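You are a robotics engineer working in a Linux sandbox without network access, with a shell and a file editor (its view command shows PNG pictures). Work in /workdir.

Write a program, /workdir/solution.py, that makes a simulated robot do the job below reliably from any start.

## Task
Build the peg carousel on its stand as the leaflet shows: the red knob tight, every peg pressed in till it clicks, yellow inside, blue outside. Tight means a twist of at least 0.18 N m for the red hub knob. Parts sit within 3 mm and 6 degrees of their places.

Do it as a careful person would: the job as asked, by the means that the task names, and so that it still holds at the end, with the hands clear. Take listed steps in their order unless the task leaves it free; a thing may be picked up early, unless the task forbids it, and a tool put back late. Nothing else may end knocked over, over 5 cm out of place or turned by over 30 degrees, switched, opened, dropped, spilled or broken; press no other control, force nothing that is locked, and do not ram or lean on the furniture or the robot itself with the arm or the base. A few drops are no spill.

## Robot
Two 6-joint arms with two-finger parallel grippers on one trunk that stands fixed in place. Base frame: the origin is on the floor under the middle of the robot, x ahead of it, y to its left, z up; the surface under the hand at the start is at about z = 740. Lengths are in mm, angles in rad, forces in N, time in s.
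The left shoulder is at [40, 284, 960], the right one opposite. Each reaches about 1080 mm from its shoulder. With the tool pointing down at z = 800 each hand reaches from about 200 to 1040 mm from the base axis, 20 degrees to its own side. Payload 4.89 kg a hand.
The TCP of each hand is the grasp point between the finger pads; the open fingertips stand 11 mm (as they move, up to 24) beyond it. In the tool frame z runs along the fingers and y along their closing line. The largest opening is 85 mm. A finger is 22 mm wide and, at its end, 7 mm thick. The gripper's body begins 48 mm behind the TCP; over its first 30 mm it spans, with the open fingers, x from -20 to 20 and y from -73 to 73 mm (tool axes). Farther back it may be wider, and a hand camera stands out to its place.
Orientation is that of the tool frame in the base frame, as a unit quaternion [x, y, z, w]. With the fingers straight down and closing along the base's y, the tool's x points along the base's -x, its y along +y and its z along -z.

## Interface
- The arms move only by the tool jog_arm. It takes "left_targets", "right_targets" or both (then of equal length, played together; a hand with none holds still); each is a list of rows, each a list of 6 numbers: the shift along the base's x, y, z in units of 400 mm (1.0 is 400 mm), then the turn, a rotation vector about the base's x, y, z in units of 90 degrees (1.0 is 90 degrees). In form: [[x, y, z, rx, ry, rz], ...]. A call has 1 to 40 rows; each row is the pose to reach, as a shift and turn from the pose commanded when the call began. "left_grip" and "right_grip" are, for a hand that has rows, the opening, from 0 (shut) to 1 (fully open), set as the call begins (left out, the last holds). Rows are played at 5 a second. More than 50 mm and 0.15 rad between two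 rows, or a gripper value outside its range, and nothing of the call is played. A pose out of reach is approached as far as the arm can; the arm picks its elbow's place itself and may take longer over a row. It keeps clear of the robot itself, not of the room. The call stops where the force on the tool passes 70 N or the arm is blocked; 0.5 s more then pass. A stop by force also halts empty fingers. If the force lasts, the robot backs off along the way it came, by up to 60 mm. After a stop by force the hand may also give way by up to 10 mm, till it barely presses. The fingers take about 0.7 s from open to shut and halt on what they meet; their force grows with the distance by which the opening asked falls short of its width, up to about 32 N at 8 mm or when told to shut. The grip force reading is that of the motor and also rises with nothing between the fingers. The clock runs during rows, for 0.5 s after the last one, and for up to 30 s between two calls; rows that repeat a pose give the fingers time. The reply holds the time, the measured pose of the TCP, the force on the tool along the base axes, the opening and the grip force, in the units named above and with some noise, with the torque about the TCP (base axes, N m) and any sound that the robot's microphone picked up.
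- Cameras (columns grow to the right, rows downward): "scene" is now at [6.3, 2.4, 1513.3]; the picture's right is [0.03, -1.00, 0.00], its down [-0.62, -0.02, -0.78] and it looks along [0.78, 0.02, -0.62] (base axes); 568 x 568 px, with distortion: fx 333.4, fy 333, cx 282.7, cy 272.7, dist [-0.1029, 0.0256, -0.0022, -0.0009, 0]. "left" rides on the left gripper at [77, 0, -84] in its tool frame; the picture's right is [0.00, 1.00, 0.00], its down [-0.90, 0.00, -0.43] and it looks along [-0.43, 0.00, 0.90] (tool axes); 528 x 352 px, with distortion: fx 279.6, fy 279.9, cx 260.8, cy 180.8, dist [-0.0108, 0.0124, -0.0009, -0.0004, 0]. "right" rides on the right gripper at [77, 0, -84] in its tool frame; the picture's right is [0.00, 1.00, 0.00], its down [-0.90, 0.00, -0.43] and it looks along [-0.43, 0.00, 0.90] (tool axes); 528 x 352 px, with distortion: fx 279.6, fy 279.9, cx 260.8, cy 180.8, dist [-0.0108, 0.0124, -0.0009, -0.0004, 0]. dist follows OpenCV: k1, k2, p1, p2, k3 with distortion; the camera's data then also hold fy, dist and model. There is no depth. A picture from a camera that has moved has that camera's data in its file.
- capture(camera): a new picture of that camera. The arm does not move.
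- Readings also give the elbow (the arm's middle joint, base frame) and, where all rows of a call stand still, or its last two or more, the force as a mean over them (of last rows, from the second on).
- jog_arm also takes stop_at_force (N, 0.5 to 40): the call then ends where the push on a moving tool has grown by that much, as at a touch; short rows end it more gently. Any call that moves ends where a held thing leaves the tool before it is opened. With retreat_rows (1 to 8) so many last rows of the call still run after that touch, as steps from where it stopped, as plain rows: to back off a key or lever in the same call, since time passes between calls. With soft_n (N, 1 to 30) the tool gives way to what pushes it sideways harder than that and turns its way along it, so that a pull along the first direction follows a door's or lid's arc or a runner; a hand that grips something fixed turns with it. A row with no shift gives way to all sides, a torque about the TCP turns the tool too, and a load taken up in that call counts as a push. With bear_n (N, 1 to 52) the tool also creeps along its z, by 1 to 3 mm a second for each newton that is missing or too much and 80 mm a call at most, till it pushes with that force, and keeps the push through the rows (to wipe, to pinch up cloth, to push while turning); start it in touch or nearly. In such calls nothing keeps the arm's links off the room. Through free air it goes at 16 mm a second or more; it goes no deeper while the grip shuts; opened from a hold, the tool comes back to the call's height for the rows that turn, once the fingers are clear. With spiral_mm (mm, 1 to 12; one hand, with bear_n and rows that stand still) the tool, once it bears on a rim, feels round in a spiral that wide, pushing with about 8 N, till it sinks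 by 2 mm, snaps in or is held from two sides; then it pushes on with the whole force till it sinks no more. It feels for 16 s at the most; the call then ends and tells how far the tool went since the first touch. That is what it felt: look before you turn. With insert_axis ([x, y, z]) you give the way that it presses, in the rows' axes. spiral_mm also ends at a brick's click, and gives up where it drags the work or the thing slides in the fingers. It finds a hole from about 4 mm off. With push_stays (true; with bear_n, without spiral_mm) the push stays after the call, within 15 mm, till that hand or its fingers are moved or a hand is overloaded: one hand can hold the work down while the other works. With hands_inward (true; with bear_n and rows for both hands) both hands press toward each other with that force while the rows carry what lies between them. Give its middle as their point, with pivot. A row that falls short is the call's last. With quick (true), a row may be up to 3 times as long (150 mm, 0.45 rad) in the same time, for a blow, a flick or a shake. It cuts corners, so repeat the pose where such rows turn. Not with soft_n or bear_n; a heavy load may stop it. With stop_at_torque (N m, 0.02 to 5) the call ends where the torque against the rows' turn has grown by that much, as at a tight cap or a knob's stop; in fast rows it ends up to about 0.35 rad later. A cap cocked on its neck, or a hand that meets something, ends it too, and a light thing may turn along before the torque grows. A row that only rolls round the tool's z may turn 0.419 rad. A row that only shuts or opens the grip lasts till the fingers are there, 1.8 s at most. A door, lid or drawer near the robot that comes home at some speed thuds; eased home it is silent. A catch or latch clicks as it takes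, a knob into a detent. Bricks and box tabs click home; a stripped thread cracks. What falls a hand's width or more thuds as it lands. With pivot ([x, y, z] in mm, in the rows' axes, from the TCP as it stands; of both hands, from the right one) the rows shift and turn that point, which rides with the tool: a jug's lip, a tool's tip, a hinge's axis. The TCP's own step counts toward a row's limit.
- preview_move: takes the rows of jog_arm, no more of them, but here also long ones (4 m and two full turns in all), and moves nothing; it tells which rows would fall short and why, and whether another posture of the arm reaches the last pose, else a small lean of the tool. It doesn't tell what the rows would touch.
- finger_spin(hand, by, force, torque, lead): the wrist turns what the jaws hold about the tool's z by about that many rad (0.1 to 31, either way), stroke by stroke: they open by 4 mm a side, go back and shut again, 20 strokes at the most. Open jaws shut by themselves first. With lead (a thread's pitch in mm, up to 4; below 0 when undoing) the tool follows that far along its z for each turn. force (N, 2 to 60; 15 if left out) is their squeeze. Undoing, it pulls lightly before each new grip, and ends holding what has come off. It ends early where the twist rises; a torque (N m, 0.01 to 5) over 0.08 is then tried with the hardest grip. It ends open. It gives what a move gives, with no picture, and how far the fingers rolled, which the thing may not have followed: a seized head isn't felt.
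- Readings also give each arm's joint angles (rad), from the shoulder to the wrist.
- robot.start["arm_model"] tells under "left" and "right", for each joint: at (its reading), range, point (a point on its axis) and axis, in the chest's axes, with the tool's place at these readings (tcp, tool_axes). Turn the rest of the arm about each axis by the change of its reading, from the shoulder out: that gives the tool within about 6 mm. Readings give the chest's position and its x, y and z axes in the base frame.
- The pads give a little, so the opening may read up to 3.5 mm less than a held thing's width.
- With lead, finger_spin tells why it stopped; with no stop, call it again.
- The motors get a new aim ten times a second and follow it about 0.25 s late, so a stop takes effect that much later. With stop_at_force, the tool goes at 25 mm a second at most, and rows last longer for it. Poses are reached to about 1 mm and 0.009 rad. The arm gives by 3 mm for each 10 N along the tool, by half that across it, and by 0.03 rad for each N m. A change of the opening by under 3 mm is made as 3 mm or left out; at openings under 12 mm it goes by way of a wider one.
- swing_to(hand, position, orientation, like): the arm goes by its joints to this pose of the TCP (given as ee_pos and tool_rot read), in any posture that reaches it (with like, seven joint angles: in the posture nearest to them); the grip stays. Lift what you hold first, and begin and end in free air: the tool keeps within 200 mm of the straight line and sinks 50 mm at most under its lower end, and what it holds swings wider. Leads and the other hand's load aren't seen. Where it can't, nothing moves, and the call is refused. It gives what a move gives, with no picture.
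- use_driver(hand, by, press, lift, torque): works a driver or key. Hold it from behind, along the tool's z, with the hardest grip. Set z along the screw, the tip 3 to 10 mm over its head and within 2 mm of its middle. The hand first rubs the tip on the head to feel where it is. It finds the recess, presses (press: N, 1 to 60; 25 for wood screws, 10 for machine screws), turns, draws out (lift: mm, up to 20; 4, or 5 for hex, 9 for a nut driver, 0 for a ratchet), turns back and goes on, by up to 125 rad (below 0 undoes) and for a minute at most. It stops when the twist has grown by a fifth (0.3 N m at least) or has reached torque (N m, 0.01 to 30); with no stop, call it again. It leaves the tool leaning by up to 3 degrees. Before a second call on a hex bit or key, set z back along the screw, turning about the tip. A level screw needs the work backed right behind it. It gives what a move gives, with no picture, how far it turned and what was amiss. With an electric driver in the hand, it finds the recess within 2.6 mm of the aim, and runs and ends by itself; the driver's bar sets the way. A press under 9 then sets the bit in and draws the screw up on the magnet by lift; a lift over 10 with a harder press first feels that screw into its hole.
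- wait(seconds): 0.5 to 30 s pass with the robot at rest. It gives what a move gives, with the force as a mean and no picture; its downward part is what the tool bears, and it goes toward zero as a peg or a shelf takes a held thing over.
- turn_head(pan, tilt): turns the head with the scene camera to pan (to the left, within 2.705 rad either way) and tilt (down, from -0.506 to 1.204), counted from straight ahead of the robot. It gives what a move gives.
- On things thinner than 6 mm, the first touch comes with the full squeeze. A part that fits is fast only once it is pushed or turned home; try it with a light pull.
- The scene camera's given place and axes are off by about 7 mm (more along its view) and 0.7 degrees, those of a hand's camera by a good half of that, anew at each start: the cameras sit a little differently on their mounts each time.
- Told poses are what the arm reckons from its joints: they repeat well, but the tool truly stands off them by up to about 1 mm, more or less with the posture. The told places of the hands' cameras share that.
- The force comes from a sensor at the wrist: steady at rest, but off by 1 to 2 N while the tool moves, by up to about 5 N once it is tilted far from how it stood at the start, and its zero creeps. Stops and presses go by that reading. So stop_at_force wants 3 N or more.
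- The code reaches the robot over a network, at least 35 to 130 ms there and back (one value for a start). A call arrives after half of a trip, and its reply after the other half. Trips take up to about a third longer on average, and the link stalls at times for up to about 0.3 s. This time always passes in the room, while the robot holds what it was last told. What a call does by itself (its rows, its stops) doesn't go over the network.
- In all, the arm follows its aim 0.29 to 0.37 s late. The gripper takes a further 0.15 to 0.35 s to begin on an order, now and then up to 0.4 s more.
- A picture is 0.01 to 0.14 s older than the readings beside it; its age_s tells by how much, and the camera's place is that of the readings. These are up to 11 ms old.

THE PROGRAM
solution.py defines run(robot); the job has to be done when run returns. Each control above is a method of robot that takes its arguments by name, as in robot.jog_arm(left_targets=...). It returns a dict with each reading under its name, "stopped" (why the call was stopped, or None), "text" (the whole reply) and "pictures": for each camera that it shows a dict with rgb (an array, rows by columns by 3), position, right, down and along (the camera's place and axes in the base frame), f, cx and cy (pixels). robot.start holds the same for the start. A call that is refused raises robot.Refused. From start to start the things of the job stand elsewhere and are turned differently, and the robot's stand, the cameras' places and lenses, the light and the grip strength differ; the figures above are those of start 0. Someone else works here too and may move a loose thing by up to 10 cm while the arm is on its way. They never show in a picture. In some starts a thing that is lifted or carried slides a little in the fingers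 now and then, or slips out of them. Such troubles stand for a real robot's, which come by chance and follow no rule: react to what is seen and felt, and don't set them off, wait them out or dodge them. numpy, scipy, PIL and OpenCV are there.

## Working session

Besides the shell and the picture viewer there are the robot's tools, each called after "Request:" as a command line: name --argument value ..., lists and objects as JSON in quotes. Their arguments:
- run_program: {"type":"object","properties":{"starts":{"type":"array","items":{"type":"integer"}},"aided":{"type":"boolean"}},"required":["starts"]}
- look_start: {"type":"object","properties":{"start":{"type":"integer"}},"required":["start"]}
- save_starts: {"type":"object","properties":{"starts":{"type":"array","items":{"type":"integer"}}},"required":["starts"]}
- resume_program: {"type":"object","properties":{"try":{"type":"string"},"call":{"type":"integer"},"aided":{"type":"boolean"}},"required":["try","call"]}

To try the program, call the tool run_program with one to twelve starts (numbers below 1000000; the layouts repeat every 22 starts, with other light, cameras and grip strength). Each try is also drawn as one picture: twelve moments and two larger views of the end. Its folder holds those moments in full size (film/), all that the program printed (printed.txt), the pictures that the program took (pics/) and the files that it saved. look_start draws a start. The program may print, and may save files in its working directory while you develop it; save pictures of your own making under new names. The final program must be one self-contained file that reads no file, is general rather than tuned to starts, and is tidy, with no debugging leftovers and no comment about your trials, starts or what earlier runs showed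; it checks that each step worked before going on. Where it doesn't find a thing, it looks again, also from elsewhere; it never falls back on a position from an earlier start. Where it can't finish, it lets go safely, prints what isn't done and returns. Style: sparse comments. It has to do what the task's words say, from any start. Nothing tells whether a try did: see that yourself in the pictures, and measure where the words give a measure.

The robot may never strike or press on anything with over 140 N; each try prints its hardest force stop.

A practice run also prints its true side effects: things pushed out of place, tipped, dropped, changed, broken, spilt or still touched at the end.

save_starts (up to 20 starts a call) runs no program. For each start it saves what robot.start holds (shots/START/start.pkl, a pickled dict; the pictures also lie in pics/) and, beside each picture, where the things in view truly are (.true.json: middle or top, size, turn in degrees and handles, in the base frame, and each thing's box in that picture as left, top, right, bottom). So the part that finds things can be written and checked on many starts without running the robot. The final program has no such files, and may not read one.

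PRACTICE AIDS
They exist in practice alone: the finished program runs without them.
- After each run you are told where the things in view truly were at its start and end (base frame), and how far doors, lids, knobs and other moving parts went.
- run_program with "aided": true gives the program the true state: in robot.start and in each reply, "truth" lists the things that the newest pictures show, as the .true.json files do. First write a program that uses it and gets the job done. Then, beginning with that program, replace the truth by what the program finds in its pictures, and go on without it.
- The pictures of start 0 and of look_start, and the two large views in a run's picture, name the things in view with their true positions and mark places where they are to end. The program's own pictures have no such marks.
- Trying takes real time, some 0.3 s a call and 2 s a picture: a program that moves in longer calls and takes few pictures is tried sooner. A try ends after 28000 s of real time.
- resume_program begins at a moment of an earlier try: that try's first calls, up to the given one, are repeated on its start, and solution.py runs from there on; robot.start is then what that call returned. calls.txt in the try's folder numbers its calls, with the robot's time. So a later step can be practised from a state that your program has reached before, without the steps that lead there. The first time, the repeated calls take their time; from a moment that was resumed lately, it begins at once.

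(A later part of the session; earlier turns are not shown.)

```bash
cd /workdir && cat src/10_geometry.py src/20_view.py src/30_fit.py
```

```text
"""Builds the peg carousel: arms, locking disc, knob, yellow pegs, blue pegs.

Lengths are in mm and angles in rad. Poses are 4 x 4 matrices in the base frame.
"""
import itertools
from collections import namedtuple
from contextlib import suppress
from functools import cache, cached_property

import cv2
import numpy as np
from scipy.optimize import least_squares
from scipy.spatial.transform import Rotation

DEG = np.pi / 180
UP = np.array([0.0, 0.0, 1.0])
TABLE = 740.0

# The stand's frame lies on top of its two rings, with x through the hub's far right pin.
STAND_HEIGHT = 88.0
STAND_RADIUS = 168.0
RING_EDGES = (86.8, 102.8, 146.6, 162.6)
RING_HEIGHT = 2.5
PIN_CIRCLE = 24.0
PIN_TOP = 14.0
LUG_TOP = 12.0
LUG_OUTLINE = ((35.5, -12.5), (41.6, -16.0), (45.6, 0.0), (41.6, 16.0), (35.5, 12.5))
POST_TOP = 45.0
ARM_SEAT, DISC_SEAT, KNOB_SEAT = 0.8, 17.0, 33.0
EYE_HEIGHT = 15.0
SOCKET_HEIGHT = 16.0
SOCKETS = {"yellow": 71.0, "blue": 131.0}
DISC_HEIGHT = 16.0
KNOB_HEIGHT = 18.0
PEG_HEIGHT = 76.0
STEM = 10.0
BLOCK_HEIGHT = 16.0
BLOCK_HOLES = list(itertools.product((-78, -26, 26, 78), (-60, 0, 60)))

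SHOULDER = np.array([60.0, -420.0, 960.0])
UPPER_ARM, FOREARM, SIDE_OFFSET, WRIST, TOOL = 425.0, 392.0, 134.0, 100.0, 242.0
JOINT_LOW = np.array([-1.6, -1.2, 0.25, -0.9, 0.3, -2.99])
JOINT_HIGH = np.array([1.6, 1.9, 2.6, 4.6, np.pi - 0.3, 2.99])
CAMERA_PLACE = np.array([77.0, 0.0, -84.0])
CAMERA_AXIS = np.array([-0.4305, 0.0, 0.9026])


def wrap(angle, period=2 * np.pi):
    return (angle + period / 2) % period - period / 2


def unit(v):
    return v / np.maximum(np.linalg.norm(v, axis=-1, keepdims=True), 1e-9)


def frame(place=(0, 0, 0), turn=(0, 0, 0)):
    T = np.eye(4)
    T[:3, :3] = cv2.Rodrigues(np.array(turn, float))[0]
    T[:3, 3] = place
    return T


def flat(x, y, z, yaw=0.0):
    return frame((x, y, z), (0, 0, yaw))


def inverse(T):
    return np.linalg.inv(T)


def apply(T, points):
    return np.asarray(points, float) @ T[:3, :3].T + T[:3, 3]


def shifted(T, by):
    T = T.copy()
    T[..., :3, 3] += by
    return T


def yaw_of(T):
    return np.arctan2(T[1, 0], T[0, 0])


def turned_round(pose, n):
    return [pose @ flat(0, 0, 0, k * 2 * np.pi / n) for k in range(n)]


def turn_between(A, B):
    return Rotation.from_matrix(B[..., :3, :3] @ np.swapaxes(A[..., :3, :3], -1, -2)).as_rotvec()


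def gap_between(A, B):
    return np.linalg.norm(A[:3, 3] - B[:3, 3]), np.linalg.norm(turn_between(A, B))


def tool_pose(place, yaw, lean=0.0):
    """Fingers down, then leaning toward yaw. A lean below 0 raises the camera."""
    return flat(*place, yaw) @ frame(turn=(0, np.pi - lean, 0))


def straight(A, B, step=40.0, turn_step=0.12):
    shift, turn = B[:3, 3] - A[:3, 3], turn_between(A, B)
    n = max(1, int(np.ceil(max(np.linalg.norm(shift) / step, np.linalg.norm(turn) / turn_step))))
    t = np.arange(1, n + 1)[:, None] / n
    path = shifted(np.repeat(A[None], n, 0), t * shift)
    path[:, :3, :3] = Rotation.from_rotvec(t * turn).as_matrix() @ A[:3, :3]
    return path


class Kinematics:
    """Elbow-up kinematics of one arm; the left arm mirrors the right one."""

    def __init__(self, side):
        self.mirror = np.diag([1.0, 1.0 if side == "right" else -1.0, 1.0, 1.0])
        self.shoulder = apply(self.mirror, SHOULDER)

    def joints(self, T):
        """Joint angles for tool poses; the elbow's is 0 for those out of reach."""
        T = self.mirror @ T @ self.mirror
        z = T[..., :3, 2]
        w = T[..., :3, 3] - TOOL * z - SHOULDER
        span = np.maximum(np.hypot(w[..., 0], w[..., 1]), SIDE_OFFSET)
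        pan = np.arctan2(w[..., 1], w[..., 0]) - np.arcsin(SIDE_OFFSET / span)
        c, s = np.cos(pan), np.sin(pan)
        lean = np.arctan2(c * z[..., 0] + s * z[..., 1], -z[..., 2])
        swing = np.arccos(np.clip(c * z[..., 1] - s * z[..., 0], -1, 1))
        link = np.stack([c * np.cos(lean), s * np.cos(lean), np.sin(lean)], -1)
        roll = np.arctan2((link * T[..., :3, 1]).sum(-1), -(link * T[..., :3, 0]).sum(-1))
        out = np.sqrt(span ** 2 - SIDE_OFFSET ** 2) - WRIST * np.cos(lean)
        up = w[..., 2] - WRIST * np.sin(lean)
        stretch = (out ** 2 + up ** 2 - UPPER_ARM ** 2 - FOREARM ** 2) / (2 * UPPER_ARM * FOREARM)
        elbow = np.arccos(np.clip(stretch, -1, 1))
        lift = np.arctan2(out, up) - np.arctan2(FOREARM * np.sin(elbow), UPPER_ARM + FOREARM * np.cos(elbow))
        return np.stack([pan, lift, elbow, lift + elbow + lean, swing, roll], -1)

    def reaches(self, T, spare=0.0):
        q = self.joints(T)
        return ((q > JOINT_LOW + spare) & (q < JOINT_HIGH - spare)).all(-1)

    def raised(self, T, level):
        """This pose brought up to a level, and as much nearer as it takes to reach it."""
        inward = unit((self.shoulder - T[:3, 3]) * (1, 1, 0))
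        poses = np.array([shifted(T, (level - T[2, 3]) * UP + k * inward) for k in range(0, 300, 10)])
        return poses[self.reaches(poses).argmax()]

    def sweep(self, A, B, pace=1.0):
        """Rows from A to B along a line in joint space, easing in and out."""
        a, b = self.joints(A), self.joints(B)
        fine = self.forward(np.linspace(a, b, 21))[0]
        rows = 20 * max(np.linalg.norm(np.diff(fine[:, :3, 3], axis=0), axis=1).max() / 46,
                        np.linalg.norm(turn_between(fine[:-1], fine[1:]), axis=1).max() / 0.138)
        steps = np.r_[0.3, 0.7, np.ones(max(0, int(rows / pace - 1))), 0.7, 0.3]
        path = self.forward(a + (b - a) * (np.cumsum(steps) / steps.sum())[:, None])[0]
        return np.concatenate([path[:-1], [B]])

    def forward(self, q):
        """Tool poses, and points along the links, for rows of joint angles."""
        pan, lift, elbow, pitch, swing, roll = np.atleast_2d(q).T[..., None]
        out = np.hstack([np.cos(pan), np.sin(pan), 0 * pan])
        across = np.cross(UP, out)
        lean = pitch - lift - elbow
        link = out * np.cos(lean) + UP * np.sin(lean)
        z = (out * np.sin(lean) - UP * np.cos(lean)) * np.sin(swing) + across * np.cos(swing)
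        x = -link * np.cos(roll) - np.cross(z, link) * np.sin(roll)
        middle = SHOULDER + UPPER_ARM * (out * np.sin(lift) + UP * np.cos(lift))
        end = middle + FOREARM * (out * np.sin(lift + elbow) + UP * np.cos(lift + elbow))
        corner = end + SIDE_OFFSET * across
        wrist = corner + WRIST * link
        T = np.repeat(np.eye(4)[None], len(z), 0)
        T[:, :3] = np.stack([x, np.cross(z, x), z, wrist + TOOL * z], -1)
        links = [middle + t * (end - middle) for t in np.linspace(0, 1, 7)]
        links += [(end + corner) / 2, corner, corner + WRIST / 2 * link, wrist]
        return self.mirror @ T @ self.mirror, apply(self.mirror, np.stack(links, 1))


def fingertip(opening):
    """How far the fingertips stand beyond the TCP."""
    return float(np.interp(opening, (0, 12, 30, 50, 70, 85), (24.0, 24.2, 23.4, 20.9, 16.3, 11.0)))


def carried(T, balls):
    return np.c_[apply(T, balls[:, :3]), balls[:, 3]]


def gripper_balls(opening):
    """The gripper as balls (x, y, z, radius) in the tool frame, with more spare room farther back."""
    tip, half, balls = fingertip(opening), opening / 2, []
    for s in (-1, 1):
        for x in (-9, -4.5, 0, 4.5, 9):
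            balls += [(x, s * (half + y), tip - z, 2.2) for y, z in ((2, 2), (5, 2), (2, 7), (11, 9), (11, 13))]
        for x in (-7.5, 0, 7.5):
            balls += [(x, s * (half + y), tip - z, 4) for y in (4, 9.5) for z in (13, 20, 27, 34)]
        heel = np.array([s * (half + 26), tip - 49])
        knuckle = np.array([s * np.interp(opening, (0, 45, 85), (56, 62, 65)), -62 - 0.28 * opening])
        for x in (-9, 9):
            balls += [(x, s * (half + 10), tip - 44, 11), (x, s * (half / 2 + 11), tip / 2 - 50, 12)]
            balls += [(x * 0.8, *(heel + t * (knuckle - heel)), 12) for t in np.linspace(0, 1, 5)]
    balls += [(0, y, z, 24) for y in (-20, 0, 20) for z in (-70, -88)]
    balls += [(24 * np.cos(a), 24 * np.sin(a), -114, 21) for a in np.arange(8) * np.pi / 4]
    balls += [(0, 0, z, 46) for z in (-140, -170, -200)]
    balls += [(-42, y, z, 19) for y in (-8, 8) for z in (-93, -108)]
    balls += [(82, 0, -99, 27), (56, 0, -115, 14)]
    return np.array(balls, float)


def prism(half_x, half_y, radius, bottom, top, x=0.0, y=0.0):
    """An upright box with rounded sides; with no half sizes it is a cylinder."""
    return np.array([x, y, (bottom + top) / 2, half_x, half_y, (top - bottom) / 2, radius], float)


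def circle(radius, z, x=0.0, y=0.0, n=32):
    a = np.arange(n) * 2 * np.pi / n
    return np.stack([x + radius * np.cos(a), y + radius * np.sin(a), z + 0 * a], -1)


def corners(solid):
    x, y, z, half_x, half_y, half_z, radius = solid
    if radius:
        return np.vstack([circle(radius, z + s * half_z, x, y, 32 if radius < 20 else 72) for s in (-1, 1)])
    return np.array(list(itertools.product((-1, 1), repeat=3))) * (half_x, half_y, half_z) + (x, y, z)


def line_of_balls(start, end, radius):
    n = int(np.linalg.norm(np.subtract(end, start)) / radius) + 2
    return np.c_[np.linspace(start, end, n), np.full(n, radius)]


def ring_of_balls(ring, z, radius):
    n = int(2 * np.pi * ring / (1.5 * radius)) + 1
    return np.c_[circle(ring, z, n=n), np.full(n, radius)]


SOLIDS = {
    "arm": [prism(0, 0, 8.8, 0, EYE_HEIGHT), prism(65.5, 5.9, 0, 0, 12.5, 65.5), prism(8, 3.7, 0, 2, 10, 139)]
    + [prism(0, 0, 7.4, 0, SOCKET_HEIGHT, x) for x in SOCKETS.values()],
    "disc": [prism(0, 0, 46, 0, 3), prism(0, 0, 15.5, 0, DISC_HEIGHT)],
    "knob": [prism(0, 0, 16, 0, KNOB_HEIGHT)],
    "peg": [prism(8.5, 6, 0, STEM, 46), prism(6.5, 6, 0, 46, PEG_HEIGHT), prism(0, 0, 3, 0, STEM)],
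    "block": [prism(100, 82, 0, 0, BLOCK_HEIGHT)],
    "stand": [prism(0, 0, STAND_RADIUS, -15, -RING_HEIGHT), prism(0, 0, 163, -RING_HEIGHT, 0),
              prism(0, 0, 46.5, 0, PIN_TOP), prism(0, 0, 4, 0, POST_TOP), prism(0, 0, 50, -STAND_HEIGHT, -15)]
    + [prism(0, 0, 21, -STAND_HEIGHT, -15, *leg[:2]) for leg in circle(124, 0, n=24)[5::6]],
    "leaflet": [prism(95 - 0.29 * z, 212, 0, z, z + 16, 92 + 0.29 * z) for z in range(0, 260, 16)],
}
BALLS = {
    "arm": np.vstack([line_of_balls((0, 0, 8), (140, 0, 8), 8), (0, 0, 9, 9)]),
    "disc": np.vstack([ring_of_balls(42, 4, 4), ring_of_balls(24, 7, 7), (0, 0, 12, 12)]),
    "knob": ring_of_balls(8, 9, 9),
    "peg": np.vstack([line_of_balls((0, 0, 18), (0, 0, 69), 8), (0, 0, 4, 4)]),
    "block": np.vstack([line_of_balls((-92, y, 8), (92, y, 8), 8) for y in np.linspace(-74, 74, 7)]),
}
MIDDLES = {"arm": (69, 0, 6), "disc": (0, 0, 8), "knob": (0, 0, 12), "peg": (0, 0, 38)}


def laid(kind, height, roll=0, pitch=0):
    """A part's pose when it is turned about its middle, which lies that high over the origin."""
    return frame((0, 0, height), (roll * DEG, 0, 0)) @ frame(turn=(0, pitch * DEG, 0)) @ inverse(frame(MIDDLES[kind]))


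# The ways in which each part can rest on a level top; the first is upright.
RESTS = {
    "arm": [laid("arm", 6), laid("arm", 8.2, 90), laid("arm", 8.2, -90), laid("arm", 10, 180)],
    "disc": [laid("disc", 8), laid("disc", 8, 180)],
    "knob": [laid("knob", 12), laid("knob", 16, 0, 90), laid("knob", 6, 0, 180)],
    "peg": [laid("peg", 38), laid("peg", 7.2, 0, 87), laid("peg", 6.2, 90, 90)],
}


class Thing:
    def __init__(self, kind, pose, colour):
        self.kind, self.pose, self.colour = kind, pose, colour
        self.name = f"{colour} {kind}"
        self.fitted_to = None
        self.dragged = np.zeros(3)

    @property
    def middle(self):
        return apply(self.pose, MIDDLES.get(self.kind, (0, 0, 0)))

    @property
    def rest(self):
        likeness = [pose[2, :3] @ self.pose[2, :3] for pose in RESTS.get(self.kind, [self.pose])]
        likeness[0] -= 0.45 * (self.kind == "peg")
        return int(np.argmax(likeness))


class Obstacles:
    def __init__(self, things, balls=()):
        solids = [(t.pose @ frame(s[:3]), s[3:]) for t in things for s in SOLIDS[t.kind]]
        self.poses = np.array([pose for pose, _ in solids]).reshape(-1, 4, 4)
        self.sizes = np.array([size for _, size in solids]).reshape(-1, 4)
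        self.balls = np.reshape(balls, (-1, 4))

    def _distances(self, points, which):
        poses, sizes = self.poses[which], self.sizes[which, None]
        d = np.abs((points - poses[:, None, :3, 3]) @ poses[:, :3, :3]) - sizes[..., :3]
        x, y, z = d[..., 0], d[..., 1], d[..., 2]
        side = np.hypot(np.maximum(x, 0), np.maximum(y, 0)) + np.minimum(np.maximum(x, y), 0) - sizes[..., 3]
        return np.hypot(np.maximum(side, 0), np.maximum(z, 0)) + np.minimum(np.maximum(side, z), 0)

    def room(self, balls, enough=25.0, floor=TABLE):
        """The least gap between these balls and anything else, up to enough."""
        centres, radii = balls[:, :3], balls[:, 3]
        gap = min(enough, (centres[:, 2] - radii).min() - floor)
        middle = centres.mean(0)
        extent = (np.linalg.norm(centres - middle, axis=1) + radii).max()
        near = self._distances(middle[None], slice(None))[:, 0] < extent + gap
        if near.any():
            gap = min(gap, (self._distances(centres, near) - radii).min())
        others = self.balls[np.linalg.norm(self.balls[:, :3] - middle, axis=1) < extent + gap + self.balls[:, 3]]
        if len(others):
            gap = min(gap, (np.linalg.norm(centres - others[:, None, :3], axis=2) - radii - others[:, 3:]).min())
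        return gap


WOOD = np.array([1.0, 0.8, 0.54])
TONES = {"red": (0.6, -0.6, 0), "teal": (-0.8, 0.8, 0), "blue": (-0.4, -0.4, 0.8), "yellow": (0.4, 0.3, -1.0),
         "wood": (1.2, -0.8, -0.4), "white": (0.4, 0, 0.6), "hole": (-0.4, 0, -0.6), "lug": (0, 0, 1.5)}


def ramp(x, low, high):
    return np.clip((x - low) / (high - low), 0, 1)


def box_points(xs, ys, zs):
    return np.array(list(itertools.product(xs, ys, zs)), float)


def finger_hulls(opening):
    tip, half, hulls = fingertip(opening), opening / 2, []
    for s in (-1, 1):
        hulls.append(box_points((-12, 12), (s * (half - 0.6), s * (half + 15)), (tip + 1.5, tip - 38)))
        hulls.append(np.vstack([box_points((-20, 20), (s * (half - 0.6), s * (half + 17)), (tip - 35,)),
                                box_points((-16, 16), (s * (half + 35),), (tip - 41,)),
                                box_points((-20, 20), (s * min(half, 8), s * 80), (-52,))]))
    return hulls


class View:
    """A picture with its camera. mount corrects the told place of a hand camera."""

    def __init__(self, picture, tool=None, opening=None, mount=(0,) * 6, gain=1.0):
        self.rgb = np.float32(np.multiply(picture["rgb"], gain))
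        u, _, vt = np.linalg.svd(np.array([picture["right"], picture["down"], picture["along"]], float).T)
        self.told = frame(picture["position"])
        self.told[:3, :3] = u @ vt
        self.focal = np.array([picture["f"], picture.get("fy", picture["f"])], float)
        self.centre = np.array([picture["cx"], picture["cy"]], float)
        self.lens = np.array(picture.get("dist", np.zeros(5)), float)
        self.tool, self.opening = tool, opening
        self.remount(mount)
        self.mask_fingers()

    def remount(self, mount):
        self.pose = self.told @ frame(mount[:3], mount[3:])
        self.eye = self.pose[:3, 3]

    @cached_property
    def masks(self):
        smooth = cv2.GaussianBlur(self.rgb, (0, 0), 0.7)
        red, blue = ((smooth[..., k] - smooth[..., 1]) / (smooth.max(-1) + 15) for k in (0, 2))
        return {
            "red": ramp(red, 0.33, 0.48),
            "teal": ramp(-red, 0.38, 0.52) * ramp(-abs(blue), -0.22, -0.14),
            "blue": ramp(blue, 0.14, 0.26),
            "yellow": ramp(-blue, 0.38, 0.5),
            "wood": ramp(red, 0.03, 0.1) * ramp(-blue, 0.08, 0.15),
            "table": ramp(-red, 0.02, 0.07) * ramp(red, -0.48, -0.38) * ramp(-blue, -0.1, -0.03),
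            "white": ramp(-np.hypot(red, blue), -0.16, -0.1) * ramp(smooth.min(-1), 90, 130),
        }

    def tone(self, colour):
        """An image in which things of this colour are brighter than what lies round them."""
        return self.rgb @ np.float32(TONES[colour])

    def mask_fingers(self):
        self.clear = np.zeros(self.rgb.shape[:2], np.float32)
        self.clear[2:-2, 2:-2] = 1
        if self.tool is not None:
            for hull in finger_hulls(self.opening):
                self.paint(self.clear, apply(self.tool, hull), 0)

    def paint(self, image, points, value):
        cv2.fillConvexPoly(image, cv2.convexHull(np.round(self.project(points)).astype(np.int32)), value)

    def project(self, points):
        q = (points - self.eye) @ self.pose[:3, :3]
        depth = np.maximum(q[..., 2], 1.0)
        x, y = np.clip(q[..., 0] / depth, -9, 9), np.clip(q[..., 1] / depth, -9, 9)
        k1, k2, p1, p2, k3 = self.lens
        r2 = np.minimum(x * x + y * y, 2.0)
        k = 1 + r2 * (k1 + r2 * (k2 + r2 * k3))
        bent = [x * k + 2 * p1 * x * y + p2 * (r2 + 2 * x * x), y * k + p1 * (r2 + 2 * y * y) + 2 * p2 * x * y]
        return np.stack(bent, -1) * self.focal + self.centre

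    @staticmethod
    def pick(image, pixels):
        grid = np.asarray(pixels, np.float32).reshape(len(pixels), -1, 2)
        values = cv2.remap(image, grid, None, cv2.INTER_LINEAR)
        return values.reshape(pixels.shape[:-1] + image.shape[2:])

    def sample(self, image, points):
        """An image's values where these points show, and whether they are in view."""
        pixels = self.project(points)
        return self.pick(image, pixels), self.pick(self.clear, pixels) > 0.99


def find_edges(view, image, pixels, normals, reach, least):
    """Where the image falls most steeply along each normal, and whether it falls enough."""
    steps = np.arange(-reach - 1, reach + 1.01, 0.25)
    line = pixels[:, None] + steps[:, None] * normals[:, None]
    values = view.pick(image, line)
    fall = values[:, :-6] - values[:, 6:]
    best, rows = fall.argmax(1), np.arange(len(fall))
    inner = np.clip(best, 1, fall.shape[1] - 2)
    before, peak, after = (fall[rows, inner + k] for k in (-1, 0, 1))
    offset = steps[inner + 3] + 0.125 * (before - after) / np.minimum(before - 2 * peak + after, -1e-6)
    found = pixels + offset[:, None] * normals
    clear = [view.pick(view.clear, found + k * normals) > 0.99 for k in (-1.5, 1.5)]
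    return found, (best == inner) & (peak > least) & clear[0] & clear[1]


class Edges:
    """Points of a model, each matched to an edge in one view."""

    def __init__(self, view, image, pose, points, normals, reach, least):
        self.view, self.sought = view, len(points)
        found, good = points[:, :2], np.zeros(len(points), bool)
        if len(points):
            found, good = find_edges(view, image, view.project(apply(pose, points)), normals, reach, least)
        self.points, self.normals, self.found = points[good], normals[good], found[good]

    def misses(self, pose):
        return ((self.view.project(apply(pose, self.points)) - self.found) * self.normals).sum(1)


def ring_edges(view, pose, reach, hidden=0):
    eye, round_ = apply(inverse(pose), view.eye), circle(1, 0, n=90)
    points = np.vstack([radius * round_ for radius in RING_EDGES])
    outward = np.vstack([sign * round_ for sign in (-1, 1, -1, 1)])
    points[((eye - points) * outward).sum(1) > 0, 2] = -RING_HEIGHT
    here, beside, out = (view.project(apply(pose, points + d)) for d in (0, np.cross(outward, UP), outward))
    normals = unit((beside - here)[:, ::-1] * (1, -1))
    normals *= -np.sign(((out - here) * normals).sum(1))[:, None]
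    seen = view.pick(view.clear - hidden, here) > 0.99
    return Edges(view, view.rgb[..., 0], pose, points[seen], normals[seen], reach, 15)


def outline(view, pose, shape):
    """Points along the outline of a convex shape, with their pixels and outward normals."""
    pixels = view.project(apply(pose, shape))
    order = cv2.convexHull(np.float32(pixels), returnPoints=False)[:, 0]
    order = np.append(order, order[0])
    sides = np.diff(pixels[order], axis=0)
    along = np.r_[0, np.cumsum(np.linalg.norm(sides, axis=1))]
    at = np.arange(0.5, along[-1], np.clip(along[-1] / 60, 1.5, 5))
    side = np.searchsorted(along, at) - 1
    nearness = 1 / np.maximum((apply(pose, shape[order]) - view.eye) @ view.pose[:3, 2], 1)
    points = np.stack([np.interp(at, along, c * nearness) for c in shape[order].T], -1)
    points /= np.interp(at, along, nearness)[:, None]
    return points, view.project(apply(pose, points)), unit(sides[side][:, ::-1] * (1, -1))


def shape_edges(view, pose, shapes, colour, reach, hidden=0):
    """Matches the joint outline of convex shapes. hidden is a mask of what stands in front."""
    covered = np.maximum(1 - view.clear, hidden)
    for shape in shapes if len(shapes) > 1 else ():
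        view.paint(covered, apply(pose, shape), 1)
    points, pixels, normals = map(np.vstack, zip(*(outline(view, pose, shape) for shape in shapes)))
    keep = np.zeros(0, bool)
    if len(points):
        keep = (view.pick(covered, pixels + 2 * normals) < 0.3) & (view.pick(view.clear, pixels) > 0.99)
    return Edges(view, view.tone(colour), pose, points[keep], normals[keep], reach, 12)


def slab(half_x, half_y, z, x=0.0):
    return box_points((x - half_x, x + half_x), (-half_y, half_y), (z,))


LOBES = np.vstack([circle(3.8, z, x, n=16) for x in (-13.3, 13.3) for z in (6.3, 17)])
BODIES = {kind: [corners(solid) for solid in solids] for kind, solids in SOLIDS.items()}
BODIES["knob"] = [corners(prism(0, 0, 14.9, 6, KNOB_HEIGHT)), corners(prism(0, 0, 9, 0, 6))]
BODIES["knob"] += [apply(pose, LOBES) for pose in turned_round(np.eye(4), 8)[:4]]
BODIES["peg"] = [np.vstack([slab(half, 6, z) for half, z in ((8.4, 17), (6.7, 45), (5.2, 62), (3, 75.3))]),
                 corners(prism(0, 0, 6.3, STEM, 14)), corners(prism(0, 0, 3, 0, STEM))]
# What shows of an upright part, where that is not its whole body.
FACES = {
    "arm": [circle(8.9, EYE_HEIGHT), slab(65.5, 6, 12, 65.5)]
    + [circle(7.6, SOCKET_HEIGHT, x) for x in SOCKETS.values()],
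    "peg": BODIES["peg"][:2],
}
HOLES = {
    "arm": [circle(3.5, EYE_HEIGHT)] + [circle(3.3, SOCKET_HEIGHT - 1, x) for x in SOCKETS.values()],
    "disc": [circle(4.7, DISC_HEIGHT)],
}
MARKS = {
    "arm": np.linspace((8, 0, 9), (124, 0, 9), 30),
    "disc": np.vstack([circle(40, 3), circle(26, 3, n=16)]),
    "knob": circle(10, 15),
    "peg": np.linspace((0, 0, 20), (0, 0, 72), 20),
    "block": box_points(np.linspace(-90, 90, 7), np.linspace(-72, 72, 6), (BLOCK_HEIGHT,)),
}
LUGS = [apply(flat(0, 0, LUG_TOP, (30 + 60 * k) * DEG), np.c_[LUG_OUTLINE, np.zeros(5)]) for k in range(6)]


def thing_edges(thing, view, pose, reach, hidden):
    bodies = BODIES[thing.kind]
    if pose[2, 2] < 0.7:
        return [shape_edges(view, pose, bodies, thing.colour, reach, hidden)]
    edges = [shape_edges(view, pose, FACES.get(thing.kind, bodies), thing.colour, reach, hidden)]
    if thing.kind in HOLES:
        edges.append(shape_edges(view, pose, HOLES[thing.kind], "hole", reach, hidden))
    return edges


def softened(misses, scale):
    return np.sign(misses) * scale * np.sqrt(np.log1p((misses / scale) ** 2))


def fit_pose(match, pose, give, reaches=(5, 3, 2), axes=None):
    """Moves a pose till the edges that match(pose, reach) finds agree with it.

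    give is how far it may be off along and about some axes, by default the base's, through its origin.
    Returns the pose, and the share of the edges sought that lie where it says.
    """
    before = frame(pose[:3, 3]) if axes is None else axes
    free = np.diag(np.array(give, float))[np.nonzero(give)]
    after, x = inverse(before) @ pose, np.zeros(len(free))

    def moved(x):
        return before @ frame(*(x @ free).reshape(2, 3)) @ after

    def misses(x):
        at = moved(x)
        return np.concatenate([e.misses(at) for e in edges])

    for reach in reaches:
        edges = match(moved(x), reach)
        if sum(len(e.points) for e in edges) < 12:
            return pose, 0.0
        x = least_squares(lambda x: np.r_[softened(misses(x), reach / 4), x], x, xtol=1e-4, ftol=1e-4).x
    return moved(x), (abs(misses(x)) < 1.3).sum() / sum(e.sought for e in edges)


def calibrate(views, stand):
    """The camera's mount and the stand's place that make these views agree, and how well they do."""
    def placed(x):
        for view in views:
            view.remount(x[3:] / (1, 1, 1, 300, 300, 300))
        return shifted(stand, x[:3])

    def misses(x):
        pose = placed(x)
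        return np.concatenate([e.misses(pose) for e in edges])

    x = np.zeros(9)
    for reach in (14, 14, 8, 4, 2, 2):
        pose = placed(x)
        edges = [ring_edges(view, pose, reach) for view in views]
        x = least_squares(lambda x: np.r_[softened(misses(x), reach / 5), 5 * x[2], 0.1 * x[3:]], x).x
    share = (abs(misses(x)) < 1.3).sum() / max(1, sum(e.sought for e in edges))
    return x[3:] / (1, 1, 1, 300, 300, 300), placed(x), share


def hub_yaw(views, stand):
    """The direction of a slot, from the six bright lugs between the slots."""
    points = stand[:3, 3] + np.stack([circle(radius, LUG_TOP, n=360) for radius in range(38, 43)])
    brightness = sum(view.sample(view.tone("lug"), points)[0].mean(0) for view in views)
    return np.angle(-brightness @ np.exp(6j * DEG * np.arange(360))) / 6


def white_balance(views, stand):
    """Channel gains that give the stand's wood its usual hue."""
    points = apply(stand, np.stack([circle(radius, -RING_HEIGHT) for radius in (70, 115, 135)]))
    samples = [view.sample(view.rgb, points) for view in views]
    gain = WOOD / np.median(np.vstack([rgb[seen] for rgb, seen in samples]), axis=0)
    return gain / gain.mean()
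```

```bash
cd /workdir && cat src/40_spot.py src/45_hand.py src/46_bench.py
```

```text
def level_grid(centre, half, cell, z):
    steps = np.arange(-half, half + cell / 2, cell)
    x, y = np.meshgrid(centre[0] + steps, centre[1] + steps, indexing="ij")
    return np.stack([x, y, z + 0 * x], -1)


def ring_kernel(cell, *bands):
    n = int(bands[-1][1] / cell) + 1
    r = cell * np.hypot(*np.mgrid[-n:n + 1, -n:n + 1])
    kernel = sum((r >= low) & (r <= high) for low, high in bands).astype(np.float32)
    return kernel / kernel.sum()


def spot_stand(views):
    """The place that looks most like two dark rings on wood, and how much."""
    cell, score = 4.0, 0.0
    grid = level_grid((700, 0), 900, cell, TABLE + STAND_HEIGHT)
    for view in views:
        rgb, seen = view.sample(view.rgb, grid)
        wood = (seen * ramp((rgb[..., 0] - rgb[..., 2]) / (rgb.max(-1) + 30), 0, 0.3)).astype(np.float32)
        score = score + cv2.filter2D(wood, -1, ring_kernel(cell, (55, 83), (106, 143)))
        score = score - cv2.filter2D(wood, -1, ring_kernel(cell, (0, 35), (89, 101), (149, 161)))
    best = np.unravel_index(score.argmax(), score.shape)
    return grid[best], score[best]


def peaks(score, least, apart):
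    """Indices of the local maxima, the highest first."""
    found = np.argwhere((score >= cv2.dilate(score, np.ones((apart, apart), np.uint8))) & (score > least))
    return found[np.argsort(-score[tuple(found.T)])]


def ground_below(view, z, cell):
    along = view.pose[:3, 2]
    centre = view.eye + along * (view.eye[2] - z) / max(-along[2], 0.5)
    return level_grid(centre, min(1.2 * np.linalg.norm(centre - view.eye), 420), cell, z)


def spot_arms(view, level):
    """Poses at which three dark holes in white rims lie in line as an arm's do."""
    grid = ground_below(view, level + EYE_HEIGHT, 1.0)
    tone, seen = view.sample(view.tone("white"), grid)
    rim = ring_kernel(1.0, (4.8, 6.6))
    bright = cv2.filter2D(tone, -1, rim)
    uneven = np.sqrt(np.maximum(cv2.filter2D(tone ** 2, -1, rim) - bright ** 2, 0))
    score = seen * (bright - uneven - cv2.filter2D(tone, -1, ring_kernel(1.0, (0, 2.3))))
    holes = grid[tuple(peaks(score, 20, 9)[:60].T)]
    inner, outer = SOCKETS.values()
    poses = []
    for eye, end in itertools.permutations(holes, 2):
        if abs(np.linalg.norm(end - eye) - outer) < 5:
            if np.linalg.norm(holes - eye - (end - eye) * inner / outer, axis=1).min() < 3:
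                poses.append(flat(*eye[:2], level, np.arctan2(*(end - eye)[1::-1])))
    return poses


def spot_round(view, colour, radius, level, height):
    grid = ground_below(view, level + height / 2, 2.0)
    mask, seen = view.sample(view.masks[colour], grid)
    score = cv2.filter2D(mask * seen, -1, ring_kernel(2.0, (0, radius)))
    score -= cv2.filter2D(mask * seen, -1, ring_kernel(2.0, (radius + 8, radius + 14)))
    return [flat(*grid[i, j, :2], level) for i, j in peaks(cv2.GaussianBlur(score, (0, 0), 2), 0.45, 21)[:3]]


def best_match(grid, image, template, yaws):
    """The score and the pose at which a template, a function of x and y, fits an image of the grid best."""
    patch, best = level_grid((0, 0), 260, grid[1, 0, 0] - grid[0, 0, 0], 0), (0.0, None)
    for yaw in yaws:
        kernel = np.float32(template(*apply(flat(0, 0, 0, -yaw), patch).transpose(2, 0, 1)[:2]))
        score = cv2.filter2D(np.float32(image), -1, kernel / abs(kernel).sum(), borderType=cv2.BORDER_CONSTANT)
        if score.max() > best[0]:
            best = (score.max(), flat(*grid[np.unravel_index(score.argmax(), score.shape)], yaw))
    return best


def spot_block(view, stand):
    def template(x, y):
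        out = np.maximum(abs(x) - 100, abs(y) - 82)
        return -np.sign(out) * (abs(out) < 18)

    grid = ground_below(view, TABLE + BLOCK_HEIGHT, 4.0)
    block = np.maximum(view.masks["wood"], view.masks["blue"]) - view.masks["table"]
    for solid in SOLIDS["stand"]:
        view.paint(block, apply(stand, corners(solid)), 0)
    mask, seen = view.sample(block, grid)
    if (mask * seen > 0.5).sum() < 900:
        return []
    score, pose = best_match(grid, mask * seen, template, np.arange(-90, 90, 4) * DEG)
    return [shifted(pose, -BLOCK_HEIGHT * UP)] if score > 0.45 else []


def spot_leaflet(grid, paper, table, facing):
    """The leaflet's lower edge is a long line with the table before it and paper behind."""
    def template(x, y):
        behind, before = (x > 2) & (x < 30), (x < -2) & (x > -26)
        return (abs(y) < 208) * (1.0 * behind - before) - behind * (abs(abs(y) - 232) < 16)

    score, pose = best_match(grid, paper - table, template, facing + np.arange(-40, 41, 2) * DEG)
    return pose if score > 0.45 else None


HALF_SIZES = {"arm": (76, 7), "disc": (41, 41), "knob": (14, 14), "peg": (36, 7)}


def votes(views, masks, points):
    return np.mean([np.multiply(*view.sample(mask, points)) for view, mask in zip(views, masks)], 0)


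def spot_patch(grid, image, kind):
    """The score, up to 0.5, and the pose of the patch that is most like a part's size."""
    def template(x, y):
        out = np.maximum(abs(x) - HALF_SIZES[kind][0], abs(y) - HALF_SIZES[kind][1])
        inside, border = out <= 0, abs(out - 8) < 4
        return inside / inside.sum() - border / border.sum()

    return best_match(grid, image, template, np.arange(0, 180, 5) * DEG)


def spot_slanted(views, masks, near, kind):
    """For each of three slants, the pose along whose x a long part would best fill these masks."""
    heights = TABLE + np.arange(10, 150, 4)
    middles = level_grid(near, 48, 4.0, 0).reshape(-1, 1, 3) + heights[:, None] * UP
    middles = middles.reshape(-1, 3)[np.argsort(-votes(views, masks, middles), None)[:400]]
    along, poses = np.linspace(-1, 1, 13)[:, None] * (HALF_SIZES[kind][0], 0, 0), []
    for slant in (25, 45, 65):
        turns = [pose @ frame(turn=(0, slant * DEG, 0)) for pose in turned_round(np.eye(4), 36)]
        score = votes(views, masks, middles[:, None, None] + [apply(turn, along) for turn in turns]).mean(-1)
        i, k = np.unravel_index(score.argmax(), score.shape)
        poses.append(shifted(turns[k], middles[i]))
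    return poses


class Setback(Exception):
    """A step did not work, but may on another try. thing is what may not be where it was thought to be."""

    def __init__(self, what, thing=None):
        super().__init__(what)
        self.thing = thing


class Hand:
    def __init__(self, robot, side):
        self.robot, self.side, self.kin = robot, side, Kinematics(side)
        self.mount, self.gain = np.zeros(6), 1.0
        self.held = self.grip = None
        self.clicks = 0
        self.read(robot.start)
        self.aim = self.pose

    def read(self, reply):
        turn = Rotation.from_quat(reply[f"{self.side}_tool_rot"]).as_rotvec()
        self.pose = frame(reply[f"{self.side}_ee_pos"], turn)
        self.opening = reply[f"{self.side}_opening"]
        self.force = np.array(reply[f"{self.side}_wrist_force"], float)
        self.stopped = reply.get("stopped") or ""
        self.clicks += any(line.startswith("heard") and "snap" in line for line in reply.get("text", "").splitlines())
        if self.held:
            self.held.pose = self.pose @ self.grip

    def call(self, control, **arguments):
        try:
            self.read(getattr(self.robot, control)(**arguments))
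        except self.robot.Refused as refusal:
            raise Setback(f"the {self.side} arm refused a move: {refusal}") from refusal

    def play(self, path, opening=None, **options):
        """Runs through poses, and tells whether it got to the end."""
        if opening is not None:
            options[f"{self.side}_grip"] = float(np.clip(opening / 85, 0, 1))
        for first in range(0, len(path), 22):
            poses = np.array(path[first:first + 22])
            rows = np.c_[(poses[:, :3, 3] - self.aim[:3, 3]) / 400, turn_between(self.aim, poses) / (np.pi / 2)]
            self.call("jog_arm", **{f"{self.side}_targets": rows.tolist()}, **options)
            if self.stopped or "bear_n" in options:
                self.aim = self.pose
                return not self.stopped
            # Rows count from the commanded pose, which the measured one scatters about while the tool is unloaded.
            shift, turn = self.pose[:3, 3] - poses[-1, :3, 3], turn_between(poses[-1], self.pose)
            trust = 0.3 * (not options and np.linalg.norm(self.force) < 3.5)
            self.aim = shifted(poses[-1], trust * shift)
            self.aim[:3, :3] = frame(turn=trust * turn)[:3, :3] @ self.aim[:3, :3]
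        return True

    def spin(self, by, **options):
        self.call("finger_spin", hand=self.side, by=by, **options)
        self.aim = self.pose

    def line(self, goal, step=20.0, **options):
        return self.play(straight(self.aim, goal, step), **options)

    def set_opening(self, opening):
        self.play([self.aim], opening)

    def ease(self):
        """Takes the load off the tool by asking it to stay where it is."""
        self.line(shifted(self.pose, np.clip(self.force * 0.03, -1, 1)))

    def take(self, thing):
        self.held, self.grip = thing, inverse(self.pose) @ thing.pose

    def is_empty(self):
        return self.opening < 5

    def over(self, goal, height):
        """The tool's pose with the held part that high above a goal."""
        return shifted(goal, height * UP) @ inverse(self.grip)

    def look(self):
        picture = self.robot.capture(camera=self.side)["pictures"][self.side]
        return View(picture, self.pose, self.opening, self.mount, self.gain)

    def load(self):
        """The gripper and what it holds, as balls in the tool frame."""
        balls = gripper_balls(self.opening)
        return np.vstack([balls, carried(self.grip, BALLS[self.held.kind])]) if self.held else balls

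    def links(self, T):
        points = self.kin.forward(self.kin.joints(T))[1][0]
        return np.c_[points, np.full(len(points), 62.0)]

    def room(self, T, balls, obstacles):
        return min(obstacles.room(carried(T, balls)), obstacles.room(self.links(T)))


STOCK = {("arm", "white"): 6, ("disc", "teal"): 1, ("knob", "red"): 1, ("peg", "yellow"): 6, ("peg", "blue"): 6}


class Bench:
    """What is known of the things on the table. Doubted ones count only as obstacles."""

    def __init__(self, stand):
        self.stand = Thing("stand", stand, "wood")
        self.things, self.doubted = [self.stand], []
        self.grid = level_grid(stand[:2, 3], 640, 4.0, TABLE)
        self.bare, self.paper = np.zeros((2, *self.grid.shape[:2]), np.float32)
        self.facing = np.arctan2(stand[1, 3], stand[0, 3])

    def all(self, kind, colour=None):
        return [t for t in self.things if t.kind == kind and colour in (None, t.colour)]

    def loose(self, kind, colour=None):
        return [t for t in self.all(kind, colour) if not t.fitted_to]

    def fitted(self, kind, colour=None):
        return [t for t in self.all(kind, colour) if t.fitted_to]

    def missing(self):
        return [sort for sort, count in STOCK.items() if len(self.all(*sort)) < count]

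    def doubt(self, thing):
        if thing in self.things:
            self.things.remove(thing)
            self.doubted.append(thing)

    def riders(self, base):
        if base.kind == "block":
            return [peg for peg in map(self.peg_in, self.holes()) if peg]
        return [t for t in self.things if t.fitted_to is base]

    def move(self, base, pose):
        """Gives a thing a new pose, along with what it carries."""
        for thing in self.riders(base):
            self.move(thing, pose @ inverse(base.pose) @ thing.pose)
        base.pose = pose

    def holes(self):
        return [block.pose @ flat(x, y, BLOCK_HEIGHT - STEM) for block in self.all("block") for x, y in BLOCK_HOLES]

    def peg_in(self, hole):
        return next((peg for peg in self.all("peg") if not peg.rest and gap_between(peg.pose, hole)[0] < 10), None)

    def map_ground(self, view):
        for ground, name in ((self.bare, "table"), (self.paper, "white")):
            mask, seen = view.sample(view.masks[name], self.grid)
            np.maximum(ground, cv2.blur(mask * seen, (3, 3)), out=ground)

    def on_bare_table(self, points, margin):
        inside = cv2.distanceTransform(np.uint8(self.bare > 0.7), cv2.DIST_L2, 5) * 4.0
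        return View.pick(inside, (points - self.grid[0, 0])[..., 1::-1] / 4.0) > margin

    def find_leaflet(self):
        pose = spot_leaflet(self.grid, self.paper * (1 - self.bare), self.bare, self.facing)
        if pose is not None:
            self.things.append(Thing("leaflet", pose, "white"))

    @staticmethod
    def cover(view, things, spare=1):
        """A mask of where these things show."""
        mask = np.zeros_like(view.clear)
        for thing in things:
            for body in BODIES[thing.kind]:
                points = apply(thing.pose, body)
                if ((points - view.eye) @ view.pose[:3, 2]).mean() > 20:
                    view.paint(mask, points, 1)
        return cv2.dilate(mask, np.ones((2 * spare + 1,) * 2, np.uint8))

    def hidden(self, view, thing):
        """A mask of what may stand between the camera and a thing."""
        def in_front(other):
            nearer = np.hypot(*(other.middle - view.eye)[:2]) < np.hypot(*(thing.middle - view.eye)[:2]) - 8
            rise = other.middle[2] - thing.middle[2]
            return rise > (-40 if nearer and other.kind == thing.kind == "peg" else 6)

        return self.cover(view, [other for other in self.things if other is not thing and in_front(other)])

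    def fit(self, views, thing, give, reaches=(5, 3, 2), axes=None, yaws=(0,)):
        """The pose near its known one that agrees best with these views, and how well it does."""
        masks = [self.hidden(view, thing) for view in views]
        if thing.kind == "knob" and not thing.rest:
            give, yaws = (*give[:5], 0.3), (0, -15, 15)

        def match(pose, reach):
            return [e for view, mask in zip(views, masks) for e in thing_edges(thing, view, pose, reach, mask)]

        fits = [fit_pose(match, thing.pose @ flat(0, 0, 0, yaw * DEG), give, reaches, axes) for yaw in yaws]
        return max(fits, key=lambda fit: fit[1])

    def in_view(self, view, thing, marks=None):
        marks = MARKS[thing.kind] if marks is None else marks
        hidden, seen = view.sample(self.hidden(view, thing), apply(thing.pose, marks))
        return (seen & (hidden < 0.5)).mean()

    @staticmethod
    def shows(view, thing, colour):
        mask, seen = view.sample(view.masks[colour], apply(thing.pose, MARKS[thing.kind]))
        return (mask * seen).mean()

    @staticmethod
    def face_agrees(view, thing):
        """Whether holes show as the pose has it: an arm has its sockets on top, the knob its hole below."""
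        def hole_at(x, top):
            rings = (apply(thing.pose, circle(radius, top * upright, x)) for radius in (1.5, 5.5))
            inner, outer = (np.median(view.sample(view.rgb[..., 0], ring)[0]) for ring in rings)
            return inner < 0.75 * outer

        upright = thing.pose[2, 2] > 0
        if thing.kind not in ("arm", "knob") or abs(thing.pose[2, 2]) < 0.8:
            return True
        if thing.kind == "knob":
            return upright != hole_at(0, KNOB_HEIGHT)
        return not upright or any(hole_at(x, SOCKET_HEIGHT) for x in SOCKETS.values())

    def notice(self, view):
        """Brings the things that stand upright on the table or in a hole up to date with a picture."""
        self.map_ground(view)
        for thing in self.loose("arm") + self.loose("disc") + self.loose("knob"):
            if self.shows(view, thing, "table") > 0.6:
                self.things.remove(thing)
        spotted = [Thing("arm", pose, "white") for pose in spot_arms(view, TABLE)]
        spotted += [Thing("disc", pose, "teal") for pose in spot_round(view, "teal", 44, TABLE, 4)]
        spotted += [Thing("knob", pose, "red") for pose in spot_round(view, "red", 15, TABLE, KNOB_HEIGHT)]
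        spotted += [Thing("block", pose, "wood") for pose in spot_block(view, self.stand.pose)]
        for thing in spotted:
            if self.in_view(view, thing) > 0.8:
                thing.pose, share = self.fit([view], thing, (30, 30, 0, 0, 0, 0.3))
                if share > 0.7 and self.face_agrees(view, thing):
                    self.enter(thing)
        self.notice_pegs(view, self.holes())
        self.notice_pegs(view, [arm.pose @ flat(x, 0, 9) for arm in self.fitted("arm") for x in SOCKETS.values()])

    def enter(self, new):
        known = sorted(self.loose(new.kind, new.colour), key=lambda old: np.linalg.norm(old.middle - new.middle))
        if new.kind == "block" and known:
            self.move(known[0], min(turned_round(new.pose, 2), key=lambda pose: gap_between(pose, known[0].pose)[1]))
        elif known and (new.kind != "arm" or np.linalg.norm(known[0].middle - new.middle) < 11):
            known[0].pose = new.pose
        else:
            self.things.append(new)

    def notice_pegs(self, view, holes):
        for hole, colour in itertools.product(holes, SOCKETS):
            peg = Thing("peg", hole, colour)
            if ("peg", colour) not in self.missing() or self.peg_in(hole):
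                continue
            if self.shows(view, peg, colour) > 0.2 and self.in_view(view, peg) > 0.5:
                square = self.fit([view], peg, (1, 1, 1, 0.02, 0.02, 0))
                turned = self.fit([view], peg, (0.5, 0.5, 1, 0.02, 0.02, 0.2), yaws=range(0, 180, 30))
                peg.pose, share = turned if turned[1] > square[1] + 0.12 else square
                if share > 0.75:
                    self.things.append(peg)

    def unexplained(self, view, colour, level):
        """A mask of where a colour shows over this level with no known thing to account for it."""
        known = [t for t in self.things if t.colour == colour or t.kind == "leaflet"]
        return view.masks[colour] * (1 - self.cover(view, known + [self.stand] * (level < TABLE + 50), 2))

    def spot_stray(self, views, kind, colour):
        """Where a part seems to lie on the table, the block or the stand, or None."""
        best = (0.17, None)
        for level, radius in ((TABLE, 650), (TABLE + BLOCK_HEIGHT, 650), (TABLE + STAND_HEIGHT, 230)):
            grid = ground_below(views[0], level + 8, 2.0)
            image = votes(views, [self.unexplained(view, colour, level) for view in views], grid)
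            score, pose = spot_patch(grid, image * (np.linalg.norm(grid - self.stand.middle, axis=-1) < radius), kind)
            if score > best[0]:
                best = (score, pose)
        return best[1]

    def notice_stray(self, views, kind, colour, near):
        """Finds a part in any pose, from several views of the place where it fell."""
        lying = self.spot_stray(views, kind, colour)
        spots, found = [near if lying is None else lying], []
        if kind in ("arm", "peg"):
            masks = [self.unexplained(view, colour, float(near[2, 3])) for view in views]
            spots += spot_slanted(views, masks, near[:3, 3], kind)
        give = (10, 10, 10, 0.25 if kind == "disc" else 0.01, 0.25, 0.3)
        for spot, rest in itertools.product(spots, RESTS[kind][kind == "peg":]):
            for pose in turned_round(spot @ flat(0, 0, -8), 8 if kind == "knob" and abs(rest[2, 2]) < 0.5 else 2):
                part = Thing(kind, pose @ rest, colour)
                part.pose, share = self.fit(views, part, give, (12, 8, 5, 3, 2), spot)
                if sum(self.in_view(view, part) for view in views if self.face_agrees(view, part)) > 1.2:
                    found.append((share, part))
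        share, part = max(found, key=lambda item: item[0], default=(0, None))
        if share > 0.55:
            self.things.append(part)
```

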